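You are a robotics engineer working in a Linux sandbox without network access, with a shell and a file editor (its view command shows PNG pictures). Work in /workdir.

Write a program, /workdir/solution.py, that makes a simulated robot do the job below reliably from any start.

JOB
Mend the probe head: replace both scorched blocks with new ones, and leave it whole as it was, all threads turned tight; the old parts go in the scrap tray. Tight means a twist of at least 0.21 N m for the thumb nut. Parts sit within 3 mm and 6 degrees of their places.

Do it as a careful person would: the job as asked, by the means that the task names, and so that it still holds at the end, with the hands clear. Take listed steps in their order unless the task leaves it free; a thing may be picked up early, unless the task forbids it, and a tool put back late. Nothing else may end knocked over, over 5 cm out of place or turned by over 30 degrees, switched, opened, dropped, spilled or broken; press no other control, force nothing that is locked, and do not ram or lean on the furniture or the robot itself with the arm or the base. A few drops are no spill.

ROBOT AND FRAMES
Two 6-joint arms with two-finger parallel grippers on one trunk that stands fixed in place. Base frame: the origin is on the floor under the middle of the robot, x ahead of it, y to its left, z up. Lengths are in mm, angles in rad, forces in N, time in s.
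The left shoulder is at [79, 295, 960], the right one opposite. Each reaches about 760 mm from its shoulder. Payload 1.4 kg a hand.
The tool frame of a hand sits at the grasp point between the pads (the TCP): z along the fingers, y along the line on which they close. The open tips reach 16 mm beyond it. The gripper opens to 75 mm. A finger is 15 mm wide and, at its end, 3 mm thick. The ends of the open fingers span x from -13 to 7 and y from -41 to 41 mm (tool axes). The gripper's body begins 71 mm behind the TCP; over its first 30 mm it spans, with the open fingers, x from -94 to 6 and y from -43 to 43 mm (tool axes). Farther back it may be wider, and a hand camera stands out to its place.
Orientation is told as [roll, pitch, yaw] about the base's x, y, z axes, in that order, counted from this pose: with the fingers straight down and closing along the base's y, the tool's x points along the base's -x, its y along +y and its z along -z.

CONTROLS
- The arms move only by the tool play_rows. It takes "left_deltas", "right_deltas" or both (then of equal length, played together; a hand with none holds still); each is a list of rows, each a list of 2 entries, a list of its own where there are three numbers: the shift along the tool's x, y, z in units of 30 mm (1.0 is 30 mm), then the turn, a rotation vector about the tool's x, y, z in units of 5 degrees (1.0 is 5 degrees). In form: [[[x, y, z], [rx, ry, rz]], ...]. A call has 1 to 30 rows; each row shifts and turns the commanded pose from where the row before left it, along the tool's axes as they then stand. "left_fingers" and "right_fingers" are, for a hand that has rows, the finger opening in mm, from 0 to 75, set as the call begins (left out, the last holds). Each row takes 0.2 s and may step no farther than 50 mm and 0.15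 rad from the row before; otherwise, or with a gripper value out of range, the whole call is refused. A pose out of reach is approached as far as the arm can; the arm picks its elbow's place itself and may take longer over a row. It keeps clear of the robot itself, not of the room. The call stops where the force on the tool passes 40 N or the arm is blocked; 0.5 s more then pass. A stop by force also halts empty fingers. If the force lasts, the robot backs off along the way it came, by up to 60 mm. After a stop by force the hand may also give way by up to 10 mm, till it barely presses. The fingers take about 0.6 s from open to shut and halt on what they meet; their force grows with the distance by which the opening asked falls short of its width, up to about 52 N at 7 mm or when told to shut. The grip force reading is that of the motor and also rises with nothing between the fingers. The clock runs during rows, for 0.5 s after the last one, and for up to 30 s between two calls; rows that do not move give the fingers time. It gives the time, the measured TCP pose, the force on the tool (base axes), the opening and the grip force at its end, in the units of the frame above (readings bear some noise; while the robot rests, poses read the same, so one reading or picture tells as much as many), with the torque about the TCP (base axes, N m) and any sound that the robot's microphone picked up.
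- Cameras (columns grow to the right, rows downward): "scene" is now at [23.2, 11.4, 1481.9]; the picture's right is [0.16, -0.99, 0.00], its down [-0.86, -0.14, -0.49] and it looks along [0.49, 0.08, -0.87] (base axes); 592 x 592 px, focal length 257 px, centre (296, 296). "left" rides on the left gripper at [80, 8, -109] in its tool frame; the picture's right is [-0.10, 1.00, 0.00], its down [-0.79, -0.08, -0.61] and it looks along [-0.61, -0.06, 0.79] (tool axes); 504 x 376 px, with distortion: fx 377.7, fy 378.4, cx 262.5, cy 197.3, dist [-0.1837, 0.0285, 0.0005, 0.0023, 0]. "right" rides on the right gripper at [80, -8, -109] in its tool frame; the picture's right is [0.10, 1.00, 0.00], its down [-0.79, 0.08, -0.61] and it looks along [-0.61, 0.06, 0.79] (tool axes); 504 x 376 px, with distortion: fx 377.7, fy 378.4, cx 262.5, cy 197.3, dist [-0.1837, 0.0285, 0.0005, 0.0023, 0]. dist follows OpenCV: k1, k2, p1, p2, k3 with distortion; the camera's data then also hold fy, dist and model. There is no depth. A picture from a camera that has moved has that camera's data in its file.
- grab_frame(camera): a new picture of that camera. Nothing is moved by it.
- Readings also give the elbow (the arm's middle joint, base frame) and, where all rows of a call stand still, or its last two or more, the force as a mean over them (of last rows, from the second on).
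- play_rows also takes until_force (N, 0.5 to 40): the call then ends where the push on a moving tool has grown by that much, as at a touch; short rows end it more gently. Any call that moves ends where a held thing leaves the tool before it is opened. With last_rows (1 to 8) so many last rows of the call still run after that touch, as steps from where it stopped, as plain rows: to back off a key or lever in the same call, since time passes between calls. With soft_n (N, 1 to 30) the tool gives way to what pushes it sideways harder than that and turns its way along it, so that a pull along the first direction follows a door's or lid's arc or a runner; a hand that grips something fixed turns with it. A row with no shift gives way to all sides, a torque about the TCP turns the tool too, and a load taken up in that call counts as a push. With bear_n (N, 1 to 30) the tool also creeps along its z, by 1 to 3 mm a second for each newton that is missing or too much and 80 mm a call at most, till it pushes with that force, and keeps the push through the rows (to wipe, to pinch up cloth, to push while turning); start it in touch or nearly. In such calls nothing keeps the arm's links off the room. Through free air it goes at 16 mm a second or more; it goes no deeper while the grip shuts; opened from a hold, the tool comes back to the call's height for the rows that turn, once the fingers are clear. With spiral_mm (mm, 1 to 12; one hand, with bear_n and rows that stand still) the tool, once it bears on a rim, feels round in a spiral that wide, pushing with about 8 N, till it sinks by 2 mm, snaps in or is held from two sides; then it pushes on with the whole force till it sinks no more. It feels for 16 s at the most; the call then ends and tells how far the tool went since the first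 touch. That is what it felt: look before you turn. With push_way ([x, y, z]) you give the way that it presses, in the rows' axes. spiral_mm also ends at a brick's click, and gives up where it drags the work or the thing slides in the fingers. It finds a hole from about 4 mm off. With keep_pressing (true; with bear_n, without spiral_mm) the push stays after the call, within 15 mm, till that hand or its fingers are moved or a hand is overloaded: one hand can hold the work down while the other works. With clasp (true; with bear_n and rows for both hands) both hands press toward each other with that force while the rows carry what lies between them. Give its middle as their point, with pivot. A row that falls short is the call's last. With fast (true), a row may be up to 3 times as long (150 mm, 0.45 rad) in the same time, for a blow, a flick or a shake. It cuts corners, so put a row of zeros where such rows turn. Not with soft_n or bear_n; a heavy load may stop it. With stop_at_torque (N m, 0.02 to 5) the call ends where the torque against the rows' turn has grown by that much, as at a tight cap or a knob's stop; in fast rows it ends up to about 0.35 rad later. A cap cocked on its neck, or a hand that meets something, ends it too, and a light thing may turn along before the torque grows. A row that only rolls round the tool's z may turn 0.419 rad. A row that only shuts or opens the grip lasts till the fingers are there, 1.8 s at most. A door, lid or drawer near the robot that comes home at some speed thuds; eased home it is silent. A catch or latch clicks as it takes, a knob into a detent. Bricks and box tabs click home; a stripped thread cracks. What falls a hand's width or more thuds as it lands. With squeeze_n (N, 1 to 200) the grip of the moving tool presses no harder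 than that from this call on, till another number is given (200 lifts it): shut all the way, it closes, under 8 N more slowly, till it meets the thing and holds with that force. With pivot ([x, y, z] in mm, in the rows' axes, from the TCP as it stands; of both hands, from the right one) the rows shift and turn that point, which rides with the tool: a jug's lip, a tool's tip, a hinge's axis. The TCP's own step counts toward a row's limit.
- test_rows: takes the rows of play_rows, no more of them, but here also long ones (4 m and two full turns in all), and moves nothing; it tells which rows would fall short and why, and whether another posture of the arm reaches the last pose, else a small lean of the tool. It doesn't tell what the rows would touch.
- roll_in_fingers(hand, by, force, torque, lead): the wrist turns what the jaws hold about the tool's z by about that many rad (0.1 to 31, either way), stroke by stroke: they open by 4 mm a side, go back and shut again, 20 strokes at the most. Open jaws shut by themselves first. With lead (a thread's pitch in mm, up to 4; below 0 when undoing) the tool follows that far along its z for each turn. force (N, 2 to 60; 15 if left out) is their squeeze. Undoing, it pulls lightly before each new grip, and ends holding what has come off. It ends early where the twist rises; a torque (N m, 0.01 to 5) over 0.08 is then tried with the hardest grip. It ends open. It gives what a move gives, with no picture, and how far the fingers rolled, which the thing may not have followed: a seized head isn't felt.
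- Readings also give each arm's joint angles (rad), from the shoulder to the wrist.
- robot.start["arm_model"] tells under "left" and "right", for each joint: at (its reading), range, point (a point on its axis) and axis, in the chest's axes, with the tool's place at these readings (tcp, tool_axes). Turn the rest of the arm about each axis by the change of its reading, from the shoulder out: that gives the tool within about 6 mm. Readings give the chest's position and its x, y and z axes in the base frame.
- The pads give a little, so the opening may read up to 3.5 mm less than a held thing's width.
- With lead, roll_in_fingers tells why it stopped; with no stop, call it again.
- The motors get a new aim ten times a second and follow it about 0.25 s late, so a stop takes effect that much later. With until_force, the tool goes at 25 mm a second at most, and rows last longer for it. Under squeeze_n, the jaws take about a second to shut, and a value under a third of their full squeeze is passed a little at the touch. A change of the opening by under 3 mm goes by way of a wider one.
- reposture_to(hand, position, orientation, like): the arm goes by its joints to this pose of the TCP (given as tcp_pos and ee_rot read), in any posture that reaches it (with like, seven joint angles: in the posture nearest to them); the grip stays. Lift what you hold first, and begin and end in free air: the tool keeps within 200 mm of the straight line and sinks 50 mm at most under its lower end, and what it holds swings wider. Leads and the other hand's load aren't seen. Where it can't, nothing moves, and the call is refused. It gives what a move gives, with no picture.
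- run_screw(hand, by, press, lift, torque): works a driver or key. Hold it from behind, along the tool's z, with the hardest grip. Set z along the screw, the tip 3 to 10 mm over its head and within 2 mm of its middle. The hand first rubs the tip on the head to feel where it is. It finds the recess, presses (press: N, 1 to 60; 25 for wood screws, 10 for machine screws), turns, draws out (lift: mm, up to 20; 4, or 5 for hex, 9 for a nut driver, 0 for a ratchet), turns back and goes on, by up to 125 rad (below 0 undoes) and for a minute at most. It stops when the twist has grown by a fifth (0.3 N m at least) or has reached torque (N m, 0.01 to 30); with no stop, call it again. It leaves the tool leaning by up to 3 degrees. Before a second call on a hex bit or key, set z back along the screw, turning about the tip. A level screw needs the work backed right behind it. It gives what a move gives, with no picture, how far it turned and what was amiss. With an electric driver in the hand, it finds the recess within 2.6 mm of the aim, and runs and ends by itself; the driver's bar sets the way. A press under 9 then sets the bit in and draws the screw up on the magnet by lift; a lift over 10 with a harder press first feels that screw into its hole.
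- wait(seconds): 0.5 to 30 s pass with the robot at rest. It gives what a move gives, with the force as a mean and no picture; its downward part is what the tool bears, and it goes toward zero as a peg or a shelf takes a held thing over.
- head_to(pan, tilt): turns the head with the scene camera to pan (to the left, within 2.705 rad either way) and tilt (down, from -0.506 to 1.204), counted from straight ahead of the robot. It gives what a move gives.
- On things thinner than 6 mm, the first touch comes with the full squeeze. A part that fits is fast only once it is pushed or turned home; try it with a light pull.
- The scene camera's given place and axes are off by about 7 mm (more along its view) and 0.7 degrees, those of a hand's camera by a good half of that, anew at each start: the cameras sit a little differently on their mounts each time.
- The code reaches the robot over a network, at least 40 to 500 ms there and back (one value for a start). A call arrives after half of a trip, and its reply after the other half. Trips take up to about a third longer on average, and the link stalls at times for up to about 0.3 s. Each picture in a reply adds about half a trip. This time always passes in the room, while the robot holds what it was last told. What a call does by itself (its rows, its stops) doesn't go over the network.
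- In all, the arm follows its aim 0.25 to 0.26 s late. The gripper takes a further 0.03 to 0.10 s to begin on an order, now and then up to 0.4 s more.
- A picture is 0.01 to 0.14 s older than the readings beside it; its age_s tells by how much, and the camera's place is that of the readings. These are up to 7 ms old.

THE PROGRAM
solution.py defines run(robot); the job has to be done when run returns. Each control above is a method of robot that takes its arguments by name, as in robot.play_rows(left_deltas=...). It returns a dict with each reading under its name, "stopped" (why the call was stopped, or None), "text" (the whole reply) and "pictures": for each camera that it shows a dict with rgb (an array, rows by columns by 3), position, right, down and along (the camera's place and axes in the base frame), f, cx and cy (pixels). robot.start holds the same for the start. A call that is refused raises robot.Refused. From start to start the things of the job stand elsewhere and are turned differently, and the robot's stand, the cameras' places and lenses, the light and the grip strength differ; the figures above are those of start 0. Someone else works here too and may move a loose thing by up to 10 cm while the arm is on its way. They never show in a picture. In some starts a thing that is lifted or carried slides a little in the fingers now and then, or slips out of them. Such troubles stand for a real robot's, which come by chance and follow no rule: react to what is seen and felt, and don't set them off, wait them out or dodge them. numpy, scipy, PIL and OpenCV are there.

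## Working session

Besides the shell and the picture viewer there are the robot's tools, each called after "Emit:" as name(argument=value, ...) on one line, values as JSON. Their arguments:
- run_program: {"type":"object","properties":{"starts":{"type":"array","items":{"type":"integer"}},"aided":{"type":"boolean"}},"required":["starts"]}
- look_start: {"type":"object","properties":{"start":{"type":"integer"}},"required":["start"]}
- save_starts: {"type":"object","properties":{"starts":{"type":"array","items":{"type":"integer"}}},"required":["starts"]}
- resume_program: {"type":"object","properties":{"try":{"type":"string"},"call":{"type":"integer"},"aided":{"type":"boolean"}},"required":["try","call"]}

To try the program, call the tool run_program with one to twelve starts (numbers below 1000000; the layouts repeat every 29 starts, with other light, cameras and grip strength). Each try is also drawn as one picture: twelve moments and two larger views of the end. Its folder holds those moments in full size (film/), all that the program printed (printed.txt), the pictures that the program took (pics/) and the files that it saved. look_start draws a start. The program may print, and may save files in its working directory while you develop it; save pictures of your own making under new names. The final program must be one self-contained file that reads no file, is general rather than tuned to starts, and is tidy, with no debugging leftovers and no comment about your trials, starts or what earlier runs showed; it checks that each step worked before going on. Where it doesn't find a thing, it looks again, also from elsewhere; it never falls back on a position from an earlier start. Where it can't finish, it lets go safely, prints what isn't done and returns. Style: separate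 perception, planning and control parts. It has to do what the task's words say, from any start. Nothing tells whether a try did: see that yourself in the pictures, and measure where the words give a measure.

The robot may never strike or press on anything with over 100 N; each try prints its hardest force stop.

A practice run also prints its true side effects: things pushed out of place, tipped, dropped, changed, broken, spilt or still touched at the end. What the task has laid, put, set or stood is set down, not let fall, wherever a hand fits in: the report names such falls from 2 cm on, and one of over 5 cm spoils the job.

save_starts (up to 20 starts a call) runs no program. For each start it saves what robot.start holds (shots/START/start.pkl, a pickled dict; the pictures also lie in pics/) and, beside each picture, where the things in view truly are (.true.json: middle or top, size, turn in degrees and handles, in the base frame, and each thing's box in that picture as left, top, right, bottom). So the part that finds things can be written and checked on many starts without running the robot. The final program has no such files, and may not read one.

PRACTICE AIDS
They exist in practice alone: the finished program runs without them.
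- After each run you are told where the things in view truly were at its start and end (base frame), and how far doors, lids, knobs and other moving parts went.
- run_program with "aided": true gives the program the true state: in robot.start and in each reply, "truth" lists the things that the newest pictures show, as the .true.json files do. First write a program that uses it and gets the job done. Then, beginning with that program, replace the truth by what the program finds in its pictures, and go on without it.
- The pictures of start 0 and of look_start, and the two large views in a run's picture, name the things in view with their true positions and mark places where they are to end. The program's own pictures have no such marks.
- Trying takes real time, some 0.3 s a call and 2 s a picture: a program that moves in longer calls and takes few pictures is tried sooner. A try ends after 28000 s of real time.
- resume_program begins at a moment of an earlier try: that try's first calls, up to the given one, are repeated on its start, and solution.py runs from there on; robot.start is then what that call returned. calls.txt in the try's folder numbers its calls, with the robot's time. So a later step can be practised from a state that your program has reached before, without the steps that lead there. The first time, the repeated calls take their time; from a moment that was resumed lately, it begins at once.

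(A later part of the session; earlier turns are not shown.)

```bash
cd /workdir; cat src/b_vision.py; sed -n 125,171p src/c_models.py
```

```text
# =============================================================================
# Perception, part 1: pictures, and fitting the edges of a known shape to them
# =============================================================================

# Colours as (log red/green, log blue/green), with the cast taken out: the middle and the spread.
COLOURS = {
    "orange": ((0.52, -1.05), (0.22, 0.50)),
    "brass": ((0.28, -1.20), (0.22, 0.55)),
    "beige": ((0.04, -0.27), (0.11, 0.15)),
    "grey": ((0.00, 0.00), (0.13, 0.14)),
    "brown": ((0.17, -0.27), (0.14, 0.24)),
    "blue": ((-0.70, 0.48), (0.42, 0.135)),
    "bench": ((-0.37, 0.19), (0.21, 0.11)),
    "green": ((-0.95, -0.60), (0.45, 0.27)),
    "red": ((1.30, -0.08), (0.50, 0.35)),
    "dark": ((0.02, -0.03), (0.22, 0.20)),
}


class Picture:
    """One camera picture with its lens and its colour maps."""

    def __init__(self, data, balance=((0.0, 0.0), 70.0)):
        self.rgb = np.asarray(data["rgb"], np.float32)
        self.height, self.width = self.rgb.shape[:2]
        self.focal = np.array([data["f"], data.get("fy", data["f"])], float)
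        self.centre = np.array([data["cx"], data["cy"]], float)
        self.dist = np.array(data.get("dist", np.zeros(5)), float)
        axes = np.column_stack([data["right"], data["down"], data["along"]])
        self.given_pose = pose(data["position"], Rotation.from_matrix(axes).as_matrix())
        self.smooth = cv2.GaussianBlur(self.rgb, (0, 0), 0.7)
        logs = np.log(self.smooth + 4.0)
        self.chroma = np.dstack([logs[..., 0] - logs[..., 1], logs[..., 2] - logs[..., 1]])
        self.balance = self.bench_balance() or balance
        self.chroma -= np.float32(self.balance[0])
        self.hidden = np.zeros((self.height, self.width), bool)
        self.maps = {}

    def bench_balance(self):
        """The picture's colour cast and the brightness of the bench; None if it shows too little of that."""
        colours, middle = self.chroma[::3, ::3].reshape(-1, 2), COLOURS["bench"][0]
        for window in (0.24, 0.18, 0.12):
            near = np.linalg.norm(colours - middle, axis=1) < window
            if near.mean() < 0.06:
                return None
            middle = np.median(colours[near], axis=0)
        return middle - COLOURS["bench"][0], float(np.median(self.smooth[::3, ::3].mean(axis=2).ravel()[near]))

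    def colour(self, name):
        """How well each pixel matches a colour, from 0 to 1."""
        if name not in self.maps:
            middle, spread = COLOURS[name]
            far = (((self.chroma - np.float32(middle)) / np.float32(spread)) ** 2).sum(axis=2)
            if name in ("dark", "brown"):
                far = far + (self.smooth.mean(axis=2) / (65 if name == "dark" else 1.15 * self.balance[1])) ** 4
            self.maps[name] = 1 / (1 + (far / 2) ** 2)
        return self.maps[name]

    def project(self, points):
        """Pixels of points given in the camera's frame."""
        flat = points[..., :2] / np.maximum(points[..., 2:], 1.0)
        flat = flat * np.minimum(1, 1.3 / np.maximum(np.linalg.norm(flat, axis=-1, keepdims=True), 1e-9)) \
            if self.dist.any() else flat
        x, y = flat[..., 0], flat[..., 1]
        k1, k2, p1, p2, k3 = self.dist
        r2 = x * x + y * y
        radial = 1 + r2 * (k1 + r2 * (k2 + r2 * k3))
        bent = np.stack([x * radial + 2 * p1 * x * y + p2 * (r2 + 2 * x * x),
                         y * radial + 2 * p2 * x * y + p1 * (r2 + 2 * y * y)], axis=-1)
        return bent * self.focal + self.centre

    def rays(self, pixels):
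        """Directions in the camera's frame that the pixels look along."""
        matrix = np.array([[self.focal[0], 0, self.centre[0]], [0, self.focal[1], self.centre[1]], [0, 0, 1]])
        flat = cv2.undistortPointsIter(np.asarray(pixels, float).reshape(-1, 1, 2), matrix, self.dist, None, None,
                                       (cv2.TERM_CRITERIA_COUNT, 15, 0)).reshape(-1, 2)
        return np.column_stack([flat, np.ones(len(flat))])

    def shows(self, pixels, border=3):
        """Which pixels lie in the picture and clear of the fingers."""
        x, y = np.rint(pixels[..., 0]).astype(int), np.rint(pixels[..., 1]).astype(int)
        inside = (x >= border) & (y >= border) & (x < self.width - border) & (y < self.height - border)
        return inside & ~self.hidden[np.clip(y, 0, self.height - 1), np.clip(x, 0, self.width - 1)]

    def motion(self, points, twists):
        """Pixel shifts (n x 2 x k) of the points under each of the twists."""
        moves = twists[:3].T[None] + np.cross(twists[3:].T[None], points[:, None])
        return (self.project(points[:, None] + 0.01 * moves) - self.project(points)[:, None]).transpose(0, 2, 1) * 100


def sample(image, pixels):
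    pixels = np.asarray(pixels, np.float32)
    grid = pixels.reshape(len(pixels), -1, 2)
    values = cv2.remap(image, grid[..., 0], grid[..., 1], cv2.INTER_LINEAR, borderMode=cv2.BORDER_REPLICATE)
    return values.reshape(pixels.shape[:-1] + image.shape[2:])


class Shape:
    """Points on the edges of a rigid thing, and the convex solids that it is made of.

    Each point has the edge's direction, the normals of the two faces that meet there, the ways into
    those faces, and the thing's colour.
    """

    FIELDS = ("points", "along", "normals", "inward", "colours", "alone")

    def __init__(self):
        self.points, self.along = np.zeros((0, 3)), np.zeros((0, 3))
        self.normals, self.inward = np.zeros((0, 2, 3)), np.zeros((0, 2, 3))
        self.colours, self.alone = np.zeros(0, object), np.zeros(0, bool)
        self.solids = []

    def edge(self, start, end, normals, inward, colour, alone, step):
        start, end = np.array(start, float), np.array(end, float)
        count = max(1, round(np.linalg.norm(end - start) / step))
        part = Shape()
        part.points = start + np.outer((np.arange(count) + 0.5) / count, end - start)
        part.along = np.tile(unit(end - start), (count, 1))
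        part.normals, part.inward = np.tile(normals, (count, 1, 1)), np.tile(inward, (count, 1, 1))
        part.colours, part.alone = np.full(count, colour, object), np.full(count, alone)
        return self.add(part)

    def prism(self, outline, low, high, colour, edges="top bottom sides", hole=False, alone=True, step=3.0,
              corner=0.0):
        """An upright prism over a counter-clockwise outline. Alone: its surroundings have another colour."""
        outline = np.column_stack([outline, np.zeros(len(outline))])
        ways = unit(np.roll(outline, -1, axis=0) - outline)
        outward = np.cross(ways, UP) * (-1 if hole else 1)
        for i, (a, b) in enumerate(zip(outline, np.roll(outline, -1, axis=0))):
            a_in, b_in, out = a + ways[i] * corner, b - ways[i] * corner, outward[i]
            second = np.zeros(3) if hole else out
            if "top" in edges:
                self.edge(a_in + UP * high, b_in + UP * high, [UP, second], [-out, -UP], colour, alone, step)
            if "bottom" in edges:
                self.edge(a_in + UP * low, b_in + UP * low, [-UP, second], [-out, UP], colour, alone, step)
            if "sides" in edges:
                self.edge(a + UP * (low + 1), a + UP * (high - 1), [outward[i - 1], out], [-ways[i - 1], ways[i]],
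                          colour, alone, step)
        if not hole:
            normals = np.vstack([outward, UP, -UP])
            self.solids.append((normals, np.r_[(outward * outline).sum(axis=1), high, -low]))
        return self

    def box(self, length, width, low, high, x=0.0, y=0.0):
        """A solid with no edges to look for."""
        return self.prism(rectangle(length, width, x, y), low, high, None, "")

    def add(self, other, place=None, only_hiding=False):
        place = np.eye(4) if place is None else place
        axes = place[:3, :3].T
        if not only_hiding:
            moved = (apply(place, other.points), other.along @ axes, other.normals @ axes, other.inward @ axes,
                     other.colours, other.alone)
            for field, values in zip(self.FIELDS, moved):
                setattr(self, field, np.concatenate([getattr(self, field), values]))
        self.solids += [(n @ axes, d + n @ axes @ place[:3, 3]) for n, d in other.solids]
        return self

    def hides(self, eye, points, skin=0.4):
        """Which points a solid hides from the eye."""
        hidden = np.zeros(len(points), bool)
        for normals, offsets in self.solids:
            room = offsets - skin - normals @ eye
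            rate = (points - eye) @ normals.T
            with np.errstate(divide="ignore", invalid="ignore"):
                cross = room / rate
            enter = np.where(rate < 0, cross, 0).max(axis=1)
            leave = np.where(rate >= 0, cross, 1).min(axis=1)
            hidden |= np.maximum(enter, 0) < np.minimum(leave, 1)
        return hidden


def rectangle(length, width, x=0.0, y=0.0):
    return np.array([[-1, -1], [1, -1], [1, 1], [-1, 1]]) * [length / 2, width / 2] + [x, y]


def circle(radius, x=0.0, y=0.0, sides=20):
    angles = np.arange(sides) * 2 * math.pi / sides
    return np.column_stack([np.cos(angles), np.sin(angles)]) * radius + [x, y]


def ring(length, width, height=0.0, step=10.0):
    """Points round a rectangle."""
    corners = rectangle(length, width)
    sides = [np.linspace(a, b, max(2, round(np.linalg.norm(b - a) / step)), endpoint=False)
             for a, b in zip(corners, np.roll(corners, -1, axis=0))]
    return np.column_stack([np.vstack(sides), np.full(sum(map(len, sides)), height)])


class Outline:
    """The edge points of a shape that a picture should show, for one pose in the camera's frame."""

    def __init__(self, picture, shape, place, border=3):
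        eye = inverse(place)[:3, 3]
        facing = np.einsum("nfk,nk->nf", shape.normals, unit(eye - shape.points))
        front = facing > 0.12
        points = apply(place, shape.points)
        pixels = picture.project(points)
        keep = front.any(axis=1) & (points[:, 2] > 25) & (picture.shows(pixels, border) if border else True)
        index = np.flatnonzero(keep)
        index = index[~shape.hides(eye, shape.points[index])]
        self.index, self.points, self.pixels = index, points[index], pixels[index]
        self.crease = front[index].all(axis=1)
        self.colours, self.alone = shape.colours[index], shape.alone[index] & ~self.crease
        self.along = unit(picture.project(apply(place, shape.points[index] + shape.along[index])) - self.pixels)
        across = self.along[:, ::-1] * [1, -1]
        inward = shape.inward[index, facing[index].argmax(axis=1)]
        inner = picture.project(apply(place, shape.points[index] + inward)) - self.pixels
        self.across = across * np.where((across * inner).sum(axis=1) > 0, -1, 1)[:, None]

    def __len__(self):
        return len(self.index)

    def edges_near(self, picture, reach, count=3):
        """Offsets along each outward normal of the likeliest picture edges, and their strengths."""
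        steps = np.arange(-reach - 3, reach + 4, dtype=np.float32)
        lines = self.pixels[:, None] + steps[None, :, None] * self.across[:, None]
        profile = sum(sample(picture.smooth, lines + side * self.along[:, None]) for side in (-1.2, 0, 1.2)) / 3
        match = np.zeros(lines.shape[:2], np.float32)
        for name in set(self.colours):
            chosen = self.colours == name
            match[chosen] = sample(picture.colour(name), lines[chosen])
        slope = np.linalg.norm(profile[:, 2:] - profile[:, :-2], axis=2)
        contrast = slope[:, 2:-2] / (profile[:, 3:-3].mean(axis=2) + 25)
        inner, outer = np.maximum(match[:, :-6], match[:, 1:-5]), match[:, 6:]
        fits = inner * np.where(self.crease[:, None], outer, np.where(self.alone[:, None], 1 - 0.8 * outer, 1))
        before, here, after = slope[:, 1:-3], slope[:, 2:-2], slope[:, 3:-1]
        peak = (here >= before) & (here > after) & picture.shows(lines[:, 3:-3], 2)
        strength = peak * fits * contrast ** 2 / (contrast ** 2 + 0.12 ** 2)
        offsets = steps[3:-3] + 0.5 * (before - after) / np.minimum(before - 2 * here + after, -1e-6)
        best = np.argsort(-strength, axis=1)[:, :count]
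        strength = np.take_along_axis(strength, best, 1)
        return np.where(strength > 0, np.take_along_axis(offsets, best, 1), 0), strength


class Fit:
    """A shape's pose in the camera's frame, with the measures of how far it can be trusted."""

    def __init__(self, place, support, count, information):
        self.place, self.support, self.count, self.information = place, support, count, information
        self.rise = 0.0


def search_shape(picture, shape, place, twists, rounds=4, tries=1200):
    """Finds a shape roughly, by drawing poses and keeping those whose outline sits on its colours."""
    random = np.random.default_rng(0)
    spread = np.eye(twists.shape[1])
    total = np.zeros(twists.shape[1])
    start = place
    for _ in range(rounds):
        outline = Outline(picture, shape, place, border=0)
        chosen = np.flatnonzero(outline.alone & (np.abs(outline.pixels - picture.centre) < picture.width * 0.6).all(1))
        if len(chosen) < 8:
            break
        chosen = random.permutation(chosen)[:220]
        motion = picture.motion(outline.points[chosen], twists)
        draws = random.normal(size=(tries, len(total))) @ spread.T
        draws[0] = 0
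        moves = np.einsum("nak,tk->nta", motion, draws)
        gap = float(np.clip(0.22 * np.sqrt((moves ** 2).mean()), 1.5, 6))
        pixels = outline.pixels[chosen, None] + moves
        step = gap * outline.across[chosen, None]
        score = np.zeros(pixels.shape[:2])
        for name in set(outline.colours[chosen]):
            rows = outline.colours[chosen] == name
            blurred = cv2.GaussianBlur(picture.colour(name), (0, 0), gap * 0.6)
            score[rows] = sample(blurred, pixels[rows] - step[rows]) - sample(blurred, pixels[rows] + step[rows])
        score = np.where(picture.shows(pixels), score, 0.1).mean(axis=0) - 0.003 * ((draws + total) ** 2).sum(axis=1)
        elite = draws[np.argsort(-score)[:tries // 40]]
        middle = elite[:tries // 150].mean(axis=0)
        total = total + middle
        spread = np.linalg.cholesky(1.3 * np.cov(elite.T).reshape(len(total), -1) + 0.03 * spread @ spread.T)
        place = twist_pose(twists @ total) @ start
    return place


def fit_shape(picture, shape, guess, twists, start=None, reaches=(12, 6, 4)):
    """Draws a shape's edges onto those of the picture. The twists tell how far the guess may be off."""
    size = twists.shape[1]
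    values = np.zeros(size)
    if start is not None:
        change = start @ inverse(guess)
        spin = turn_vector(change)
        values = np.linalg.lstsq(twists, np.r_[turn(-spin / 2) @ change[:3, 3], spin], rcond=None)[0]
    result = Fit(guess, 0.0, 0, np.eye(size))
    for reach in reaches:
        outline = Outline(picture, shape, twist_pose(twists @ values) @ guess)
        if len(outline) < 6:
            return Fit(guess, 0.0, 0, np.eye(size))
        offsets, strength = outline.edges_near(picture, reach)
        slopes = np.einsum("na,nak->nk", outline.across, picture.motion(outline.points, twists))
        change = np.zeros(size)
        for window in np.geomspace(reach / 2, max(0.8, reach / 6), 6):
            misses = offsets - (slopes @ change)[:, None]
            weights = strength * np.exp(-0.5 * (misses / window) ** 2)
            weights /= weights.sum(axis=1, keepdims=True) + 0.12
            trust = 1 / (1.5 + 0.5 * window ** 2)
            information = trust * (slopes.T * weights.sum(axis=1)) @ slopes + np.eye(size)
            change = np.linalg.solve(information, trust * slopes.T @ (weights * offsets).sum(axis=1) - values)
        values = values + change
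        found = weights.sum(axis=1)
        result = Fit(twist_pose(twists @ values) @ guess, float(found.mean()), float(found.sum()), information)
    return result
    **{kind: Form(block_shape(colour), colour, BLOCK_BODY, BLOCK_FOOT[2],
                  ends=[(*BLOCK_FOOT[:2], 0), (*BLOCK_PINS, BLOCK_HEIGHT)],
                  falls=[(55, 0, 0), (0, 61, 0), (90, 0, 0), (0, 90, 0)], tip_heights=(4.0, 7.0), grip_axes=(1, 0),
                  rim=BASE_TOP - BLOCK_SEAT) for kind, colour in (("old", "brown"), ("new", "blue"))},
}


def finger_polygons(side, opening):
    """For each finger, in the tool's frame: the corners of its clear outline and those of its root."""
    mirror = [1, 1 if side == "right" else -1, 1]
    return [[(np.array(corners) + [0, way * opening / 2, 0]) * mirror for corners in parts]
            for way, *parts in FINGER_OUTLINES]


def finger_shape(side, opening):
    shape = Shape()
    for corners, _ in finger_polygons(side, opening):
        middle = corners.mean(axis=0)
        for start, end in zip(corners, corners[1:]):
            shape.edge(start, end, [[0.6, 0, -0.8], [0, 0, 0]], [unit(middle - (start + end) / 2), UP], "dark", True,
                       2.5)
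    return shape


def hide_fingers(picture, side, opening, tool_in_camera):
    mask = np.zeros((picture.height, picture.width), np.uint8)
    for corners, root in finger_polygons(side, opening):
        ring = np.vstack([corners, root, corners[:1]])
        dense = np.concatenate([np.linspace(a, b, 6) for a, b in zip(ring, ring[1:])])
        cv2.fillPoly(mask, [np.rint(picture.project(apply(tool_in_camera, dense))).astype(np.int32)], 1)
    rail = picture.project(apply(tool_in_camera, [[0, 0, -70]]))[0, 1]
    mask[int(rail):] = 1
    picture.hidden = cv2.dilate(mask, np.ones((5, 5), np.uint8)) > 0


def find_tool(picture, side, opening, guess):
    """The tool's pose in the frame of its own camera, from the fingers' outlines."""
    shape = finger_shape(side, opening)
    twists = freedom(np.eye(4), (2.5, 2.5, 5), 0.3 * DEG)
    best = None
    for depth in (0, -8, 8, -15, 15):
        rough = search_shape(picture, shape, shifted(guess, UP * depth), twists)
        fit = fit_shape(picture, shape, guess, twists, rough)
        best = fit if best is None or fit.support > best.support else best
        if best.support > 0.72:
            break
    return best
```

```bash
cd /workdir; ls; wc -l src/*.py
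```

```text
dev
old
pics
runs
shots
solution.py
src
start0
v
   120 src/a_geometry.py
   303 src/b_vision.py
   171 src/c_models.py
   295 src/d_finding.py
   144 src/e_kinematics.py
   292 src/f_planning.py
   198 src/g_grasps.py
   195 src/h_arm.py
   233 src/i_looking.py
   263 src/j_handling.py
   165 src/k_nuts.py
   155 src/l_job.py
  2534 total
```

```bash
cd /workdir; cat src/f_planning.py src/g_grasps.py
```

```text
# =============================================================================
# Planning, part 2: what stands where, and which poses and ways are free
# =============================================================================

MOUNT, GUARDED_ZONE = Shape().box(300, 810, 850, 897, x=3), Shape().box(300, 810, 815, 897, x=3)
# Balls (x, y, z, radius) round the hand that the robot itself keeps out of that zone, going by the commanded pose.
GUARDED = np.array([[x, way * y, z, radius] for way in (-1, 1) for x, y, z, radius in (
    (-10, 30, -10, 28), (-10, 30, -45, 28), (-12, 42, -75, 26), (-80, 42, -75, 26), (80, 5, -128, 20),
    (-40, 0, -130, 46), (-40, 0, -200, 46))], float)
PARK_RADIUS, PARK_HEIGHT, PARK_SWING = 150.0, 990.0, 14 * DEG
TILTS = np.array([0, 10, 20, 28, 35, 41, 46, 50, -12, -24, -34, -42]) * DEG
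LEAST_ROOM, LEAST_GAP, TRAVEL_GAP = 0.05, 0.7, 12.0
# How far a way rises and how far it is drawn toward the shoulder, in the order of preference.
DETOURS = sorted(itertools.product((0, 15, 30, 50, 80, 120, 160, 200), (0, 60, 130, 220, 320)),
                 key=lambda detour: detour[0] + 0.3 * detour[1])


class Part:
    """A loose part. Its state: "fitted" in the head, "loose", "held", "lost" or "scrapped"."""

    def __init__(self, name, kind, place, seat=None):
        self.name, self.kind, self.place, self.seat = name, kind, place, seat
        self.state = "loose" if seat is None else "fitted"
        self.secure = seat is not None

    @property
    def form(self):
        return FORMS[self.kind]

    def is_round_from_above(self):
        return self.form.round and abs(self.place[2, 2]) > 0.9

    def stands_free(self):
        """Whether it stands upright on the bench or in a tray."""
        return lean_of(self.place) < 3 * DEG and self.place[2, 3] < BENCH_Z + TRAY_FLOOR + 1


class Scene:
    """Everything that is known about the bench."""

    def __init__(self, head):
        self.head, self.leaflet, self.trays, self.parts, self.bench = head, None, {}, [], BenchMap()
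        self.kept_free = Shape()

    def seat(self, x, height):
        return self.head @ pose([x, 0, height])

    def those(self, kind, *states):
        return [part for part in self.parts if part.kind == kind and (not states or part.state in states)]

    def tray_at(self, point):
        """The colour of the tray that a point lies in, or None."""
        return next((colour for colour, place in self.trays.items() if within(point, place, TRAY_SIZES[colour])), None)

    def floor_at(self, point):
        """How high above the bench a thing stands at this point."""
        for plate in self.those("plate", "fitted", "loose"):
            if within(point, plate.place, PLATE_SIZE):
                return plate.place[2, 3] + PLATE_SIZE[2] - BENCH_Z
        return BASE_TOP if within(point, self.head, BASE_SIZE) else TRAY_FLOOR if self.tray_at(point) else 0.0

    def standing(self, place):
        """The pose of a thing that stands upright at this place."""
        return upright([*place[:2, 3], BENCH_Z + self.floor_at(place[:3, 3])], yaw_of(place))

    def lay(self, part, place):
        """Notes where a loose part is. Of its two like poses, it is given the one nearer to its last."""
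        if lean_of(place) < TIPPED and place[:3, 0] @ part.place[:3, 0] < 0:
            place = place @ upright([0, 0, 0], math.pi)
        part.place = place
        part.state = "scrapped" if part.kind == "old" and self.tray_at(place[:3, 3]) == "red" else "loose"

    def found(self, part, place):
        """Notes where a lost part is. A nut or the plate counts as fitted if it is down on the studs."""
        self.lay(part, place)
        play = {"nut": THREAD_TOP - NUT_SEAT + 1.8, "plate": 2.5}.get(part.kind)
        if play and np.linalg.norm(place[:3, 3] - part.seat[:3, 3]) < play:
            part.state, part.secure = "fitted", part.kind == "plate"
            part.place = part.seat if part.secure else part.place

    def open_seats(self, part):
        return self.empty_sockets() if part.kind in ("old", "new") else [part.seat]

    def move_tray(self, colour, place):
        """Gives a tray a new pose. What stands in it goes along."""
        old = self.trays.get(colour, place)
        place = upright([*place[:2, 3], BENCH_Z], yaw_of(old) + wrap(yaw_of(place) - yaw_of(old), math.pi))
        for part in self.parts:
            if self.tray_at(part.place[:3, 3]) == colour:
                part.place = place @ inverse(old) @ part.place
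        self.trays[colour] = place

    def obstacles(self, without=None):
        shape = Shape().add(BASE, self.head, only_hiding=True)
        for x in STUD_X:
            shape.add(STUD, self.seat(x, 0), only_hiding=True)
        for colour, place in self.trays.items():
            shape.add(TRAYS[colour], place, only_hiding=True)
        if self.leaflet is not None:
            shape.add(LEAFLET, self.leaflet, only_hiding=True)
        for part in self.parts:
            if part is not without and part.state not in ("held", "lost"):
                shape.add(part.form.shape, part.place, only_hiding=True)
        return shape

    def landmark(self, without=None):
        """The head with what is fitted to it, in its own frame."""
        shape, to_head = Shape().add(BASE), inverse(self.head)
        fitted = [part for part in self.parts if part.state == "fitted"]
        for part in fitted:
            shape.add(part.form.shape, to_head @ part.place, only_hiding=part is without or not part.secure)
        for x in STUD_X:
            shape.add(STUD, pose([x, 0, 0]))
        for seat in self.empty_sockets():
            shape.add(SOCKET, to_head @ shifted(seat, -UP * BLOCK_SEAT))
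        return shape

    def empty_sockets(self):
        taken = [part.place[:3, 3] for part in self.parts if part.state == "fitted"]
        seats = [self.seat(x, BLOCK_SEAT) for x in SOCKET_X]
        return [seat for seat in seats if all(np.linalg.norm(point - seat[:3, 3]) > 10 for point in taken)]

    def free_spots(self, length, width, yaws, near):
        """Poses on the bare bench for a thing of this size, the nearest and roomiest first."""
        u, v, yaw = (grid.ravel() for grid in np.meshgrid(np.arange(-300, 301, 15), np.arange(-240, 241, 12), yaws))
        places = self.head @ planar(np.column_stack([u, v, 0 * u]), yaw)
        spine = np.outer(np.linspace(-0.5, 0.5, 1 + round(length / width) * 2) * (length - width), [1, 0, 0])
        points = rotate(places[:, None, :3, :3], spine) + places[:, None, :3, 3]
        room = self.bench.room(points).min(axis=1) - width / 2
        places, points, room = places[room > 8], points[room > 8], room[room > 8]
        solids = self.obstacles().solids + self.kept_free.solids
        room = np.minimum(room, clearance(solids, points + UP * 2, width / 2))
        costs = np.linalg.norm(places[:, :2, 3] - near[:2], axis=1) / 150 + np.maximum(36 - room, 0) / 10
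        return ranked(places[room > 8], costs[room > 8])

    def bench_spots(self, part):
        """Upright poses on the bare bench for a part, near its seat or else near the head."""
        near = (self.head if part.seat is None else part.seat)[:3, 3]
        if part.kind == "plate":
            return self.free_spots(*PLATE_SIZE[:2], np.array([0, 15, -15, 35, -35, 60, -60, 90, -90]) * DEG, near)
        return self.free_spots(36, 36, np.arange(0, 360, 30) * DEG, near)

    def tray_spots(self, block):
        """Poses in the scrap tray for a block, standing or lying as it does now; the roomiest first."""
        x, y, yaw = (grid.ravel() for grid in np.meshgrid(np.arange(-32, 33, 8), np.arange(-50, 51, 10),
                                                          np.arange(0, 360, 30) * DEG))
        places = self.trays["red"] @ planar(np.column_stack([x, y, 0 * x + TRAY_FLOOR]), yaw)
        places = places @ block.form.resting(block.place[:3, :3])
        outlines = (rotate(places[:, None, :3, :3], block.form.corners) + places[:, None, :3, 3]) * [1, 1, 0]
        room = clearance(self.obstacles(block).solids, outlines + UP * (BENCH_Z + 20), 0)
        return ranked(places[room > 6], np.maximum(15 - room[room > 6], 0) / 12)


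def within(point, place, size):
    return bool((np.abs(apply(inverse(place), point)[:2]) < np.array(size[:2]) / 2).all())


def ranked(places, costs):
    order = np.argsort(costs)
    return places[order], costs[order]


def clearance(solids, points, radii):
    """For each row of balls, their least distance from the convex solids."""
    points = np.asarray(points, np.float32)
    least = np.full(points.shape[:-2], 60.0)
    if points.size:
        flat = points.reshape(-1, 3)
        middle, half = (flat.max(axis=0) + flat.min(axis=0)) / 2, np.ptp(flat, axis=0) / 2
        for normals, offsets in solids:
            if (normals @ middle - np.abs(normals) @ half - offsets).max() - np.max(radii) < 60:
                gaps = (normals.astype(np.float32) @ flat.T - offsets.astype(np.float32)[:, None]).max(axis=0)
                least = np.minimum(least, (gaps.reshape(points.shape[:-1]) - radii).min(axis=-1))
    return least


def placed(balls, tools):
    """The middles of a hand's balls at each of its poses, and their radii."""
    return balls[:, :3] @ np.swapaxes(tools[:, :3, :3], 1, 2) + tools[:, None, :3, 3], balls[:, 3]


def hand_balls(opening):
    """Balls (x, y, z, radius) that fill out the hand, in the tool's frame. The large ones include a margin."""
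    levels = ((17.5, -6, 3), (12, -11, 4), (5, -17, 5), (-2, -23, 6.3), (-10, -30, 7.6), (-28, -45, 15), (-50, -60, 25))
    fingers = [[5.5 + share * (back - 5.5), way * (opening / 2 + out * thickness * (1 - 0.6 * share)), z, 0]
               for z, back, thickness in levels for share in (0, 0.5, 1) for out in (0, 1) for way in (-1, 1)]
    body = [[x, y, -86, 21] for x in (-80, -45, -10) for y in (-30, 0, 30)]
    rest = [[86, 0, -116, 31], [40, 0, -125, 22], [-44, 0, -135, 45], [-44, 0, -185, 45], [-44, 0, -240, 58]]
    return np.array(fingers + body + rest, float)


def park_pose(model, swing=PARK_SWING):
    """High and near its own shoulder, swung outward a little."""
    yaw = math.copysign(1, model.linkage.shoulder[1]) * swing
    return hand_pose([*model.linkage.shoulder[:2] + PARK_RADIUS * np.array([math.cos(yaw), math.sin(yaw)]),
                      PARK_HEIGHT], yaw)


def sweep(model, start, end):
    """The way by the joints, kept to an even slope."""
    ends = model.aim(np.array([start, end]))[1]
    shares = np.linspace(0, 1, 2 + int(np.abs(ends[1] - ends[0]) @ [40, 25, 25, 15, 15, 9]))[1:]
    tools = model.true_pose(ends[0] + np.outer(shares, ends[1] - ends[0]))
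    level = tools.copy()
    level[:, 2, 3] = start[2, 3] + shares * (end[2, 3] - start[2, 3])
    return level if model.aim(level, 2)[2].min() > 0.02 else tools


class Space:
    """The room that one arm has, with the other one parked. The part is the one that it grips or is to grip."""

    def __init__(self, model, scene, opening, part=None, hold=None, leeway=False):
        self.model, self.balls, self.margin = model, hand_balls(opening), model.mount_margin - 4 * leeway
        parked = Shape().box(300, 190, PARK_HEIGHT - 25, 1400, 190, -1.12 * model.linkage.shoulder[1])
        self.solids = scene.obstacles(part).solids + MOUNT.solids + parked.solids + [(UP[None], np.array([BENCH_Z]))]
        self.load = None if part is None or hold is None else apply(hold, part.form.corners)

    def gaps(self, tools, loaded=False):
        balls = self.balls
        if loaded and self.load is not None:
            balls = np.vstack([balls, np.column_stack([self.load, np.zeros(len(self.load))])])
        gaps, near = clearance(self.solids, *placed(balls, tools)), tools[:, 0, 3] < 380
        if near.any():
            guarded = clearance(GUARDED_ZONE.solids, *placed(GUARDED, self.model.aim(tools[near], 1)[0]))
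            gaps[near] = np.minimum(gaps[near], guarded - self.margin)
        return gaps

    def costs(self, tools, rise=25.0, least_room=LEAST_ROOM):
        """How awkward each pose is; endless where the hand can't be there, or can't rise from there."""
        room = self.model.linkage.solve(tools)[1]
        near = np.flatnonzero(room > -0.6)
        costs = np.full(len(tools), np.inf)
        if len(near):
            room = np.minimum(*(self.model.aim(shifted(tools[near], UP * up), 2)[2] for up in (0, rise)))
            near, room = near[room > least_room], room[room > least_room]
            gaps = self.gaps(tools[near])
            gaps = np.minimum(gaps, self.gaps(shifted(tools[near], UP * 1.4 * rise)))
            tilt = np.arccos(np.clip(-tools[near, 2, 2], -1, 1))
            costs[near] = np.where(gaps > LEAST_GAP, 2 * tilt ** 2 + 6 * np.maximum(0.25 - room, 0)
                                   + 0.15 * np.maximum(5 - gaps, 0), np.inf)
        return costs

    def headroom(self, tool):
        """How far the joints let the hand rise straight up from a pose."""
        room = self.model.aim(shifted(np.tile(tool, (40, 1, 1)), np.outer(np.arange(1, 41) * 5.0, UP)), 2)[2]
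        return 5.0 * np.cumprod(room > 0.025).sum()

    def route(self, start, goal):
        """Poses on a free way: up, across and down, as low as it can be. None if there is none."""
        ends = np.array([start, goal])
        needs = np.minimum(self.gaps(ends, True), TRAVEL_GAP) - 1.5
        direct = straight(start, goal, 8)
        if near_each_other(start, goal, 45) and self.gaps(direct, True).min() > needs.min():
            return direct
        outward = (ends[:, :3, 3] - self.model.linkage.shoulder) * [1, 1, 0]
        best, best_spare, headroom = None, -6.0, [self.headroom(end) for end in ends]
        for rise, pull in DETOURS:
            raised = shifted(ends, np.clip(ends[:, 2, 3].min() + rise - ends[:, 2, 3], 0, headroom)[:, None] * UP)
            pulls = np.clip(np.linalg.norm(outward, axis=1) - 240, 0, pull)
            first, last = turning = shifted(raised, -unit(outward) * pulls[:, None])
            if (pull and pulls.max() < 0.5 * pull) or self.model.aim(turning, 2)[2].min() < 0.02:
                continue
            out, back = polyline(start, raised[0], first), polyline(last, raised[1], goal)
            across = sweep(self.model, first, last)
            spare = min(self.gaps(across, True).min() - (TRAVEL_GAP - 1.5), self.gaps(out, True).min() - needs[0],
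                        self.gaps(back, True).min() - needs[1])
            way = np.concatenate([out, across, back])
            if spare > best_spare and self.model.aim(way[3:], 2)[2].min() > 0:
                best, best_spare = way, spare
            if best_spare >= 0:
                break
        return best

    def route_by(self, start, middle, goal):
        legs = [self.route(start, middle), self.route(middle, goal)]
        return None if any(leg is None for leg in legs) else np.concatenate(legs)


def polyline(*corners):
    return np.concatenate([straight(start, end, 12) for start, end in zip(corners, corners[1:])])


def near_each_other(a, b, distance=25.0):
    change = difference(a, b)
    return np.linalg.norm(change[:3]) < distance and np.linalg.norm(change[3:]) < 10 * DEG


def squared(hold):
    """A part's pose in the tool's frame once the closing fingers have turned its nearest face square to them."""
    axis = hold[:3, np.abs(hold[1, :3]).argmax()]
    spin = np.cross(axis * np.sign(axis[1]), [0, 1, 0])
    return pose(hold[:3, 3], turn(unit(spin) * math.asin(min(1.0, np.linalg.norm(spin)))) @ hold[:3, :3])
# =============================================================================
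# Planning, part 3: grips, strokes and places to look from
# =============================================================================

TIP_CORNERS = np.array([[5.5, 0, 17.5], [-4, 0, 17.5], [-8.5, 0, 14.8]])
STROKE_OPENING = 41.0


def grip_pose(point, yaw, tilt):
    """The hand with its pads over a point, and the lowest corner of its tips as high as that point."""
    axes = hand_pose(np.zeros(3), yaw, tilt)[..., :3, :3]
    lowest = (axes[..., 2, :] @ TIP_CORNERS.T).min(axis=-1)
    return poses(point - rotate(axes, PAD) * [1, 1, 0] - lowest[..., None] * UP, axes)


def hold_in(tool, part):
    """A part's pose in the tool's frame. If it is round from above, its x is taken the way that the fingers lean."""
    place = part.place
    if part.is_round_from_above():
        ahead, top = np.cross(tool[:3, 1], UP), UP * np.sign(place[2, 2])
        ahead *= -1 if ahead @ tool[:3, 2] < -1e-6 else 1
        place = pose(place[:3, 3], np.column_stack([ahead, np.cross(top, ahead), top]))
    return inverse(tool) @ place


class Grip:
    """A pose of one hand round a part: the width that it will hold, and how far it opens on the way there.

    A stretched grip is askew or short of the part's middle, and only good for bringing it nearer.
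    """

    def __init__(self, side, tool, part, width, opening, cost, stretched):
        self.side, self.tool, self.hold = side, tool, hold_in(tool, part)
        self.width, self.opening, self.cost, self.stretched = width, opening, cost, stretched
        self.target = None


def grip_choices(part):
    """Each way to take hold of a part as it lies: the tips' points, the yaws, the width, the stretch and a cost."""
    form, place = part.form, part.place
    middle = apply(place, form.middle)
    underside = middle[2] - np.abs(place[2, :3]) @ form.size / 2
    if part.is_round_from_above():
        sides = [(np.arange(0, 360, 15) * DEG, form.size[0])]
    else:
        sides = [(math.atan2(place[1, axis], place[0, axis]) + np.array([-90, 90]) * DEG, form.size[axis])
                 for axis in form.grip_axes if abs(place[2, axis]) < 0.4]
    loose_block = part.kind in ("old", "new") and part.state == "loose" and part.stands_free()
    stretches = list(itertools.product((0, 12, 24, 36, 45), (0, 6))) if loose_block else [(0, 0)]
    for (rank, lift), (yaws, width), (skew, short) in itertools.product(enumerate(form.tip_heights), sides, stretches):
        yaws = np.unique(np.add.outer(yaws, [-skew * DEG, skew * DEG]))
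        points = np.r_[middle[:2], underside + lift] - short * spins(UP, yaws)[:, :, 0]
        yield points, yaws, width, (skew * DEG, short), 0.4 * rank + skew / 10 + short / 3


def grips(model, scene, part, tilts=TILTS):
    """The grips that one arm can take on a part, the best first."""
    found = []
    for points, yaws, width, (skew, short), extra in grip_choices(part):
        tools = grip_pose(points[:, None], yaws[:, None], np.array(tilts)).reshape(-1, 4, 4)
        for play, narrow in ((12.0, 0.0), (6.0, 0.7)):
            opening = width + play + 20 * math.sin(skew)
            costs = Space(model, scene, opening, part).costs(tools) + extra + narrow
            found += [Grip(model.side, tool, part, width, opening, cost, bool(skew or short))
                      for tool, cost in zip(tools[np.isfinite(costs)], costs[np.isfinite(costs)])]
            tools = tools[~np.isfinite(costs)]
    return sorted(found, key=lambda grip: grip.cost)


def from_above(places, hold):
    """At which of the poses of a held part the hand would come from above."""
    return places[:, 2, :3] @ hold[2, :3] < -math.cos(TILTS.max() + 3 * DEG)


def best_target(model, scene, part, hold, width, targets, leeway=False):
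    """The best of the targets (poses and their costs) for a held part, with its cost; None if none will do.

    A grip is planned without leeway, so that it still gets there with leeway if it turns out a little different.
    """
    places, costs = (values[from_above(targets[0], hold)] for values in targets)
    space = Space(model, scene, width + (5 if leeway else 8), part, leeway=leeway)
    for first in range(0, len(places), 400):
        batch = slice(first, first + 400)
        tools = shifted(places[batch] @ inverse(hold), UP * 2.5 * leeway)
        totals = space.costs(tools, least_room=LEAST_ROOM / 2 if leeway else LEAST_ROOM) + costs[batch]
        if np.isfinite(totals).any():
            return places[batch][totals.argmin()], totals.min()
    return None, np.inf


def best_hop(models, scene, part, targets, effort=None, straight_only=False, tilts=TILTS):
    """The best grip that takes a part to one of the targets, or None. Effort: a further cost for each grip."""
    choices = [(grip.cost + (effort(grip) if effort else 0), grip, model) for model in models
               for grip in grips(model, scene, part, tilts)
               if from_above(targets[0], grip.hold).any() and not (straight_only and grip.stretched)]
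    best, best_cost = None, np.inf
    for cost, grip, model in sorted(choices, key=lambda choice: choice[0])[:60]:
        if cost + targets[1].min() > best_cost - 0.2:
            break
        grip.target, extra = best_target(model, scene, part, grip.hold, grip.width, targets)
        if cost + extra < best_cost:
            best, best_cost = grip, cost + extra
    return best


def aside_spots(models, scene, part):
    """Spots on the bench for a part. One that has tipped over is stood up, or else laid so that the next grip can."""
    places, costs = scene.bench_spots(part)
    if lean_of(part.place) < TIPPED:
        return places, costs
    rest = part.form.resting(spins([0, 1, 0], 90 * DEG) if part.place[2, 2] < -0.9 else part.place[:3, :3])
    lying, tilt = places[:3000] @ rest, lean_of(rest) / 2
    tips, yaws = places[:3000, :3, 3] + UP * 3.5, np.arctan2(-lying[:, 1, 2], -lying[:, 0, 2])
    onward = np.min([Space(model, scene, 45, part).costs(tools) for model in models
                     for tools in (grip_pose(tips, yaws, tilt), grip_pose(tips, yaws + math.pi, -tilt))], axis=0)
    places, costs = np.concatenate([places, lying]), np.r_[costs, costs[:3000] + onward + 5]
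    return ranked(places[np.isfinite(costs)], costs[np.isfinite(costs)])


def scrap_spots(models, scene, block):
    """Spots in the scrap tray. Those for the first block leave a handy one for the second."""
    places, costs = scene.tray_spots(block)
    if len(places) and not scene.those("old", "scrapped"):
        middles = (places @ pose(block.form.middle))[:, :3, 3]
        tips = middles * [1, 1, 0] + UP * (BENCH_Z + TRAY_FLOOR + BLOCK_FOOT[2])
        yaws = np.arctan2(places[:, 1, 0], places[:, 0, 0])
        onward = np.min([Space(model, scene, 36, block).costs(grip_pose(tips, yaws, tilt * DEG))
                         for model in models for tilt in (0, 20, -24)], axis=0)
        apart = np.linalg.norm(tips[:, None] - tips, axis=2) > 52
        costs = costs + np.where(apart, np.minimum(onward + costs, 3), 3).min(axis=1)
    return ranked(places, costs)


def relay_spots(models, scene, part, targets, tilts):
    """Spots on the bench from which an arm can take a part on to one of the targets."""
    places, costs = (values[:3000] for values in scene.bench_spots(part))
    for target in targets[0][::max(1, len(targets[0]) // 100)]:
        arrived = Part(part.name, part.kind, target, target)
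        choices = [(grip, model) for model in models for grip in grips(model, scene, arrived, tilts)]
        if choices and len(places):
            grip, model = min(choices, key=lambda choice: choice[0].cost)
            space, tool = Space(model, scene, grip.opening + 10, part), inverse(grip.hold)
            turns = (0,) if part.kind == "plate" else (0, math.pi)
            costs = costs + np.min([space.costs(places @ upright([0, 0, 0], yaw) @ tool) for yaw in turns], axis=0)
            return ranked(places[np.isfinite(costs)], costs[np.isfinite(costs)])
    return places[:0], costs[:0]


class Strokes:
    """How one arm turns a nut: with this tilt, between two yaws."""

    def __init__(self, side, tilt, low, high):
        self.side, self.tilt, self.low, self.high = side, tilt, low, high

    def tool(self, nut_bottom, yaw):
        return grip_pose(nut_bottom + UP * NUT_HUB, yaw, self.tilt)

    def yaw(self, tool):
        middle = (self.low + self.high) / 2
        return middle + wrap(math.atan2(-tool[0, 1], tool[1, 1]) - middle)


def plan_strokes(models, scene, nut):
    """The arm and tilt that give the longest strokes on a nut's stud, or None."""
    best, best_score = None, -np.inf
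    for model in models:
        space = Space(model, scene, STROKE_OPENING, nut)
        toward = nut.seat[:3, 3] - model.linkage.shoulder
        yaws = math.atan2(toward[1], toward[0]) + np.arange(-135, 136, 3) * DEG
        for tilt in np.arange(0, 41, 5) * DEG:
            costs = space.costs(Strokes(model.side, tilt, 0, 0).tool(nut.seat[:3, 3], yaws), 30)
            for steps in (60, 50, 40, 30, 20):
                worst = np.lib.stride_tricks.sliding_window_view(costs, steps + 1).max(axis=1)
                score = 2 * math.log(steps) - worst.min() - 0.6 * tilt
                if score > best_score:
                    first = worst.argmin()
                    best, best_score = Strokes(model.side, tilt, yaws[first], yaws[first + steps]), score
    return best


def viewpoints(model, scene, point, distance):
    """Poses from which the hand's camera sees a point above the fingers, and their costs."""
    eye, sight = np.array([80.0, 0.0, -109.0]), unit(np.array([-0.45, 0.0, 0.89]))
    yaws, tilts = (grid.ravel() for grid in np.meshgrid(np.arange(0, 360, 15), [-25, -12, 0, 12, 24, 36]))
    axes = hand_pose(np.zeros(3), yaws * DEG, tilts * DEG)[:, :3, :3]
    tools = poses(point - axes @ (eye + sight * distance), axes)
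    space = Space(model, scene, FULL_OPENING)
    costs = space.costs(tools, 0) + 4 * (1 + (axes @ sight)[:, 2]) + np.maximum(45 - space.gaps(tools), 0) / 15
    screen = Shape().add(MOUNT)
    if scene.leaflet is not None:
        screen.add(LEAFLET, scene.leaflet, only_hiding=True)
    hidden = [screen.hides(apply(tool, eye), point[None])[0] for tool in tools]
    return tools, np.where(hidden, np.inf, costs)


def standoff(tool, distance):
    """The pose from which the hand looks at what it is about to grip."""
    return shifted(tool, unit(UP - 0.6 * tool[:3, 2]) * distance)
```

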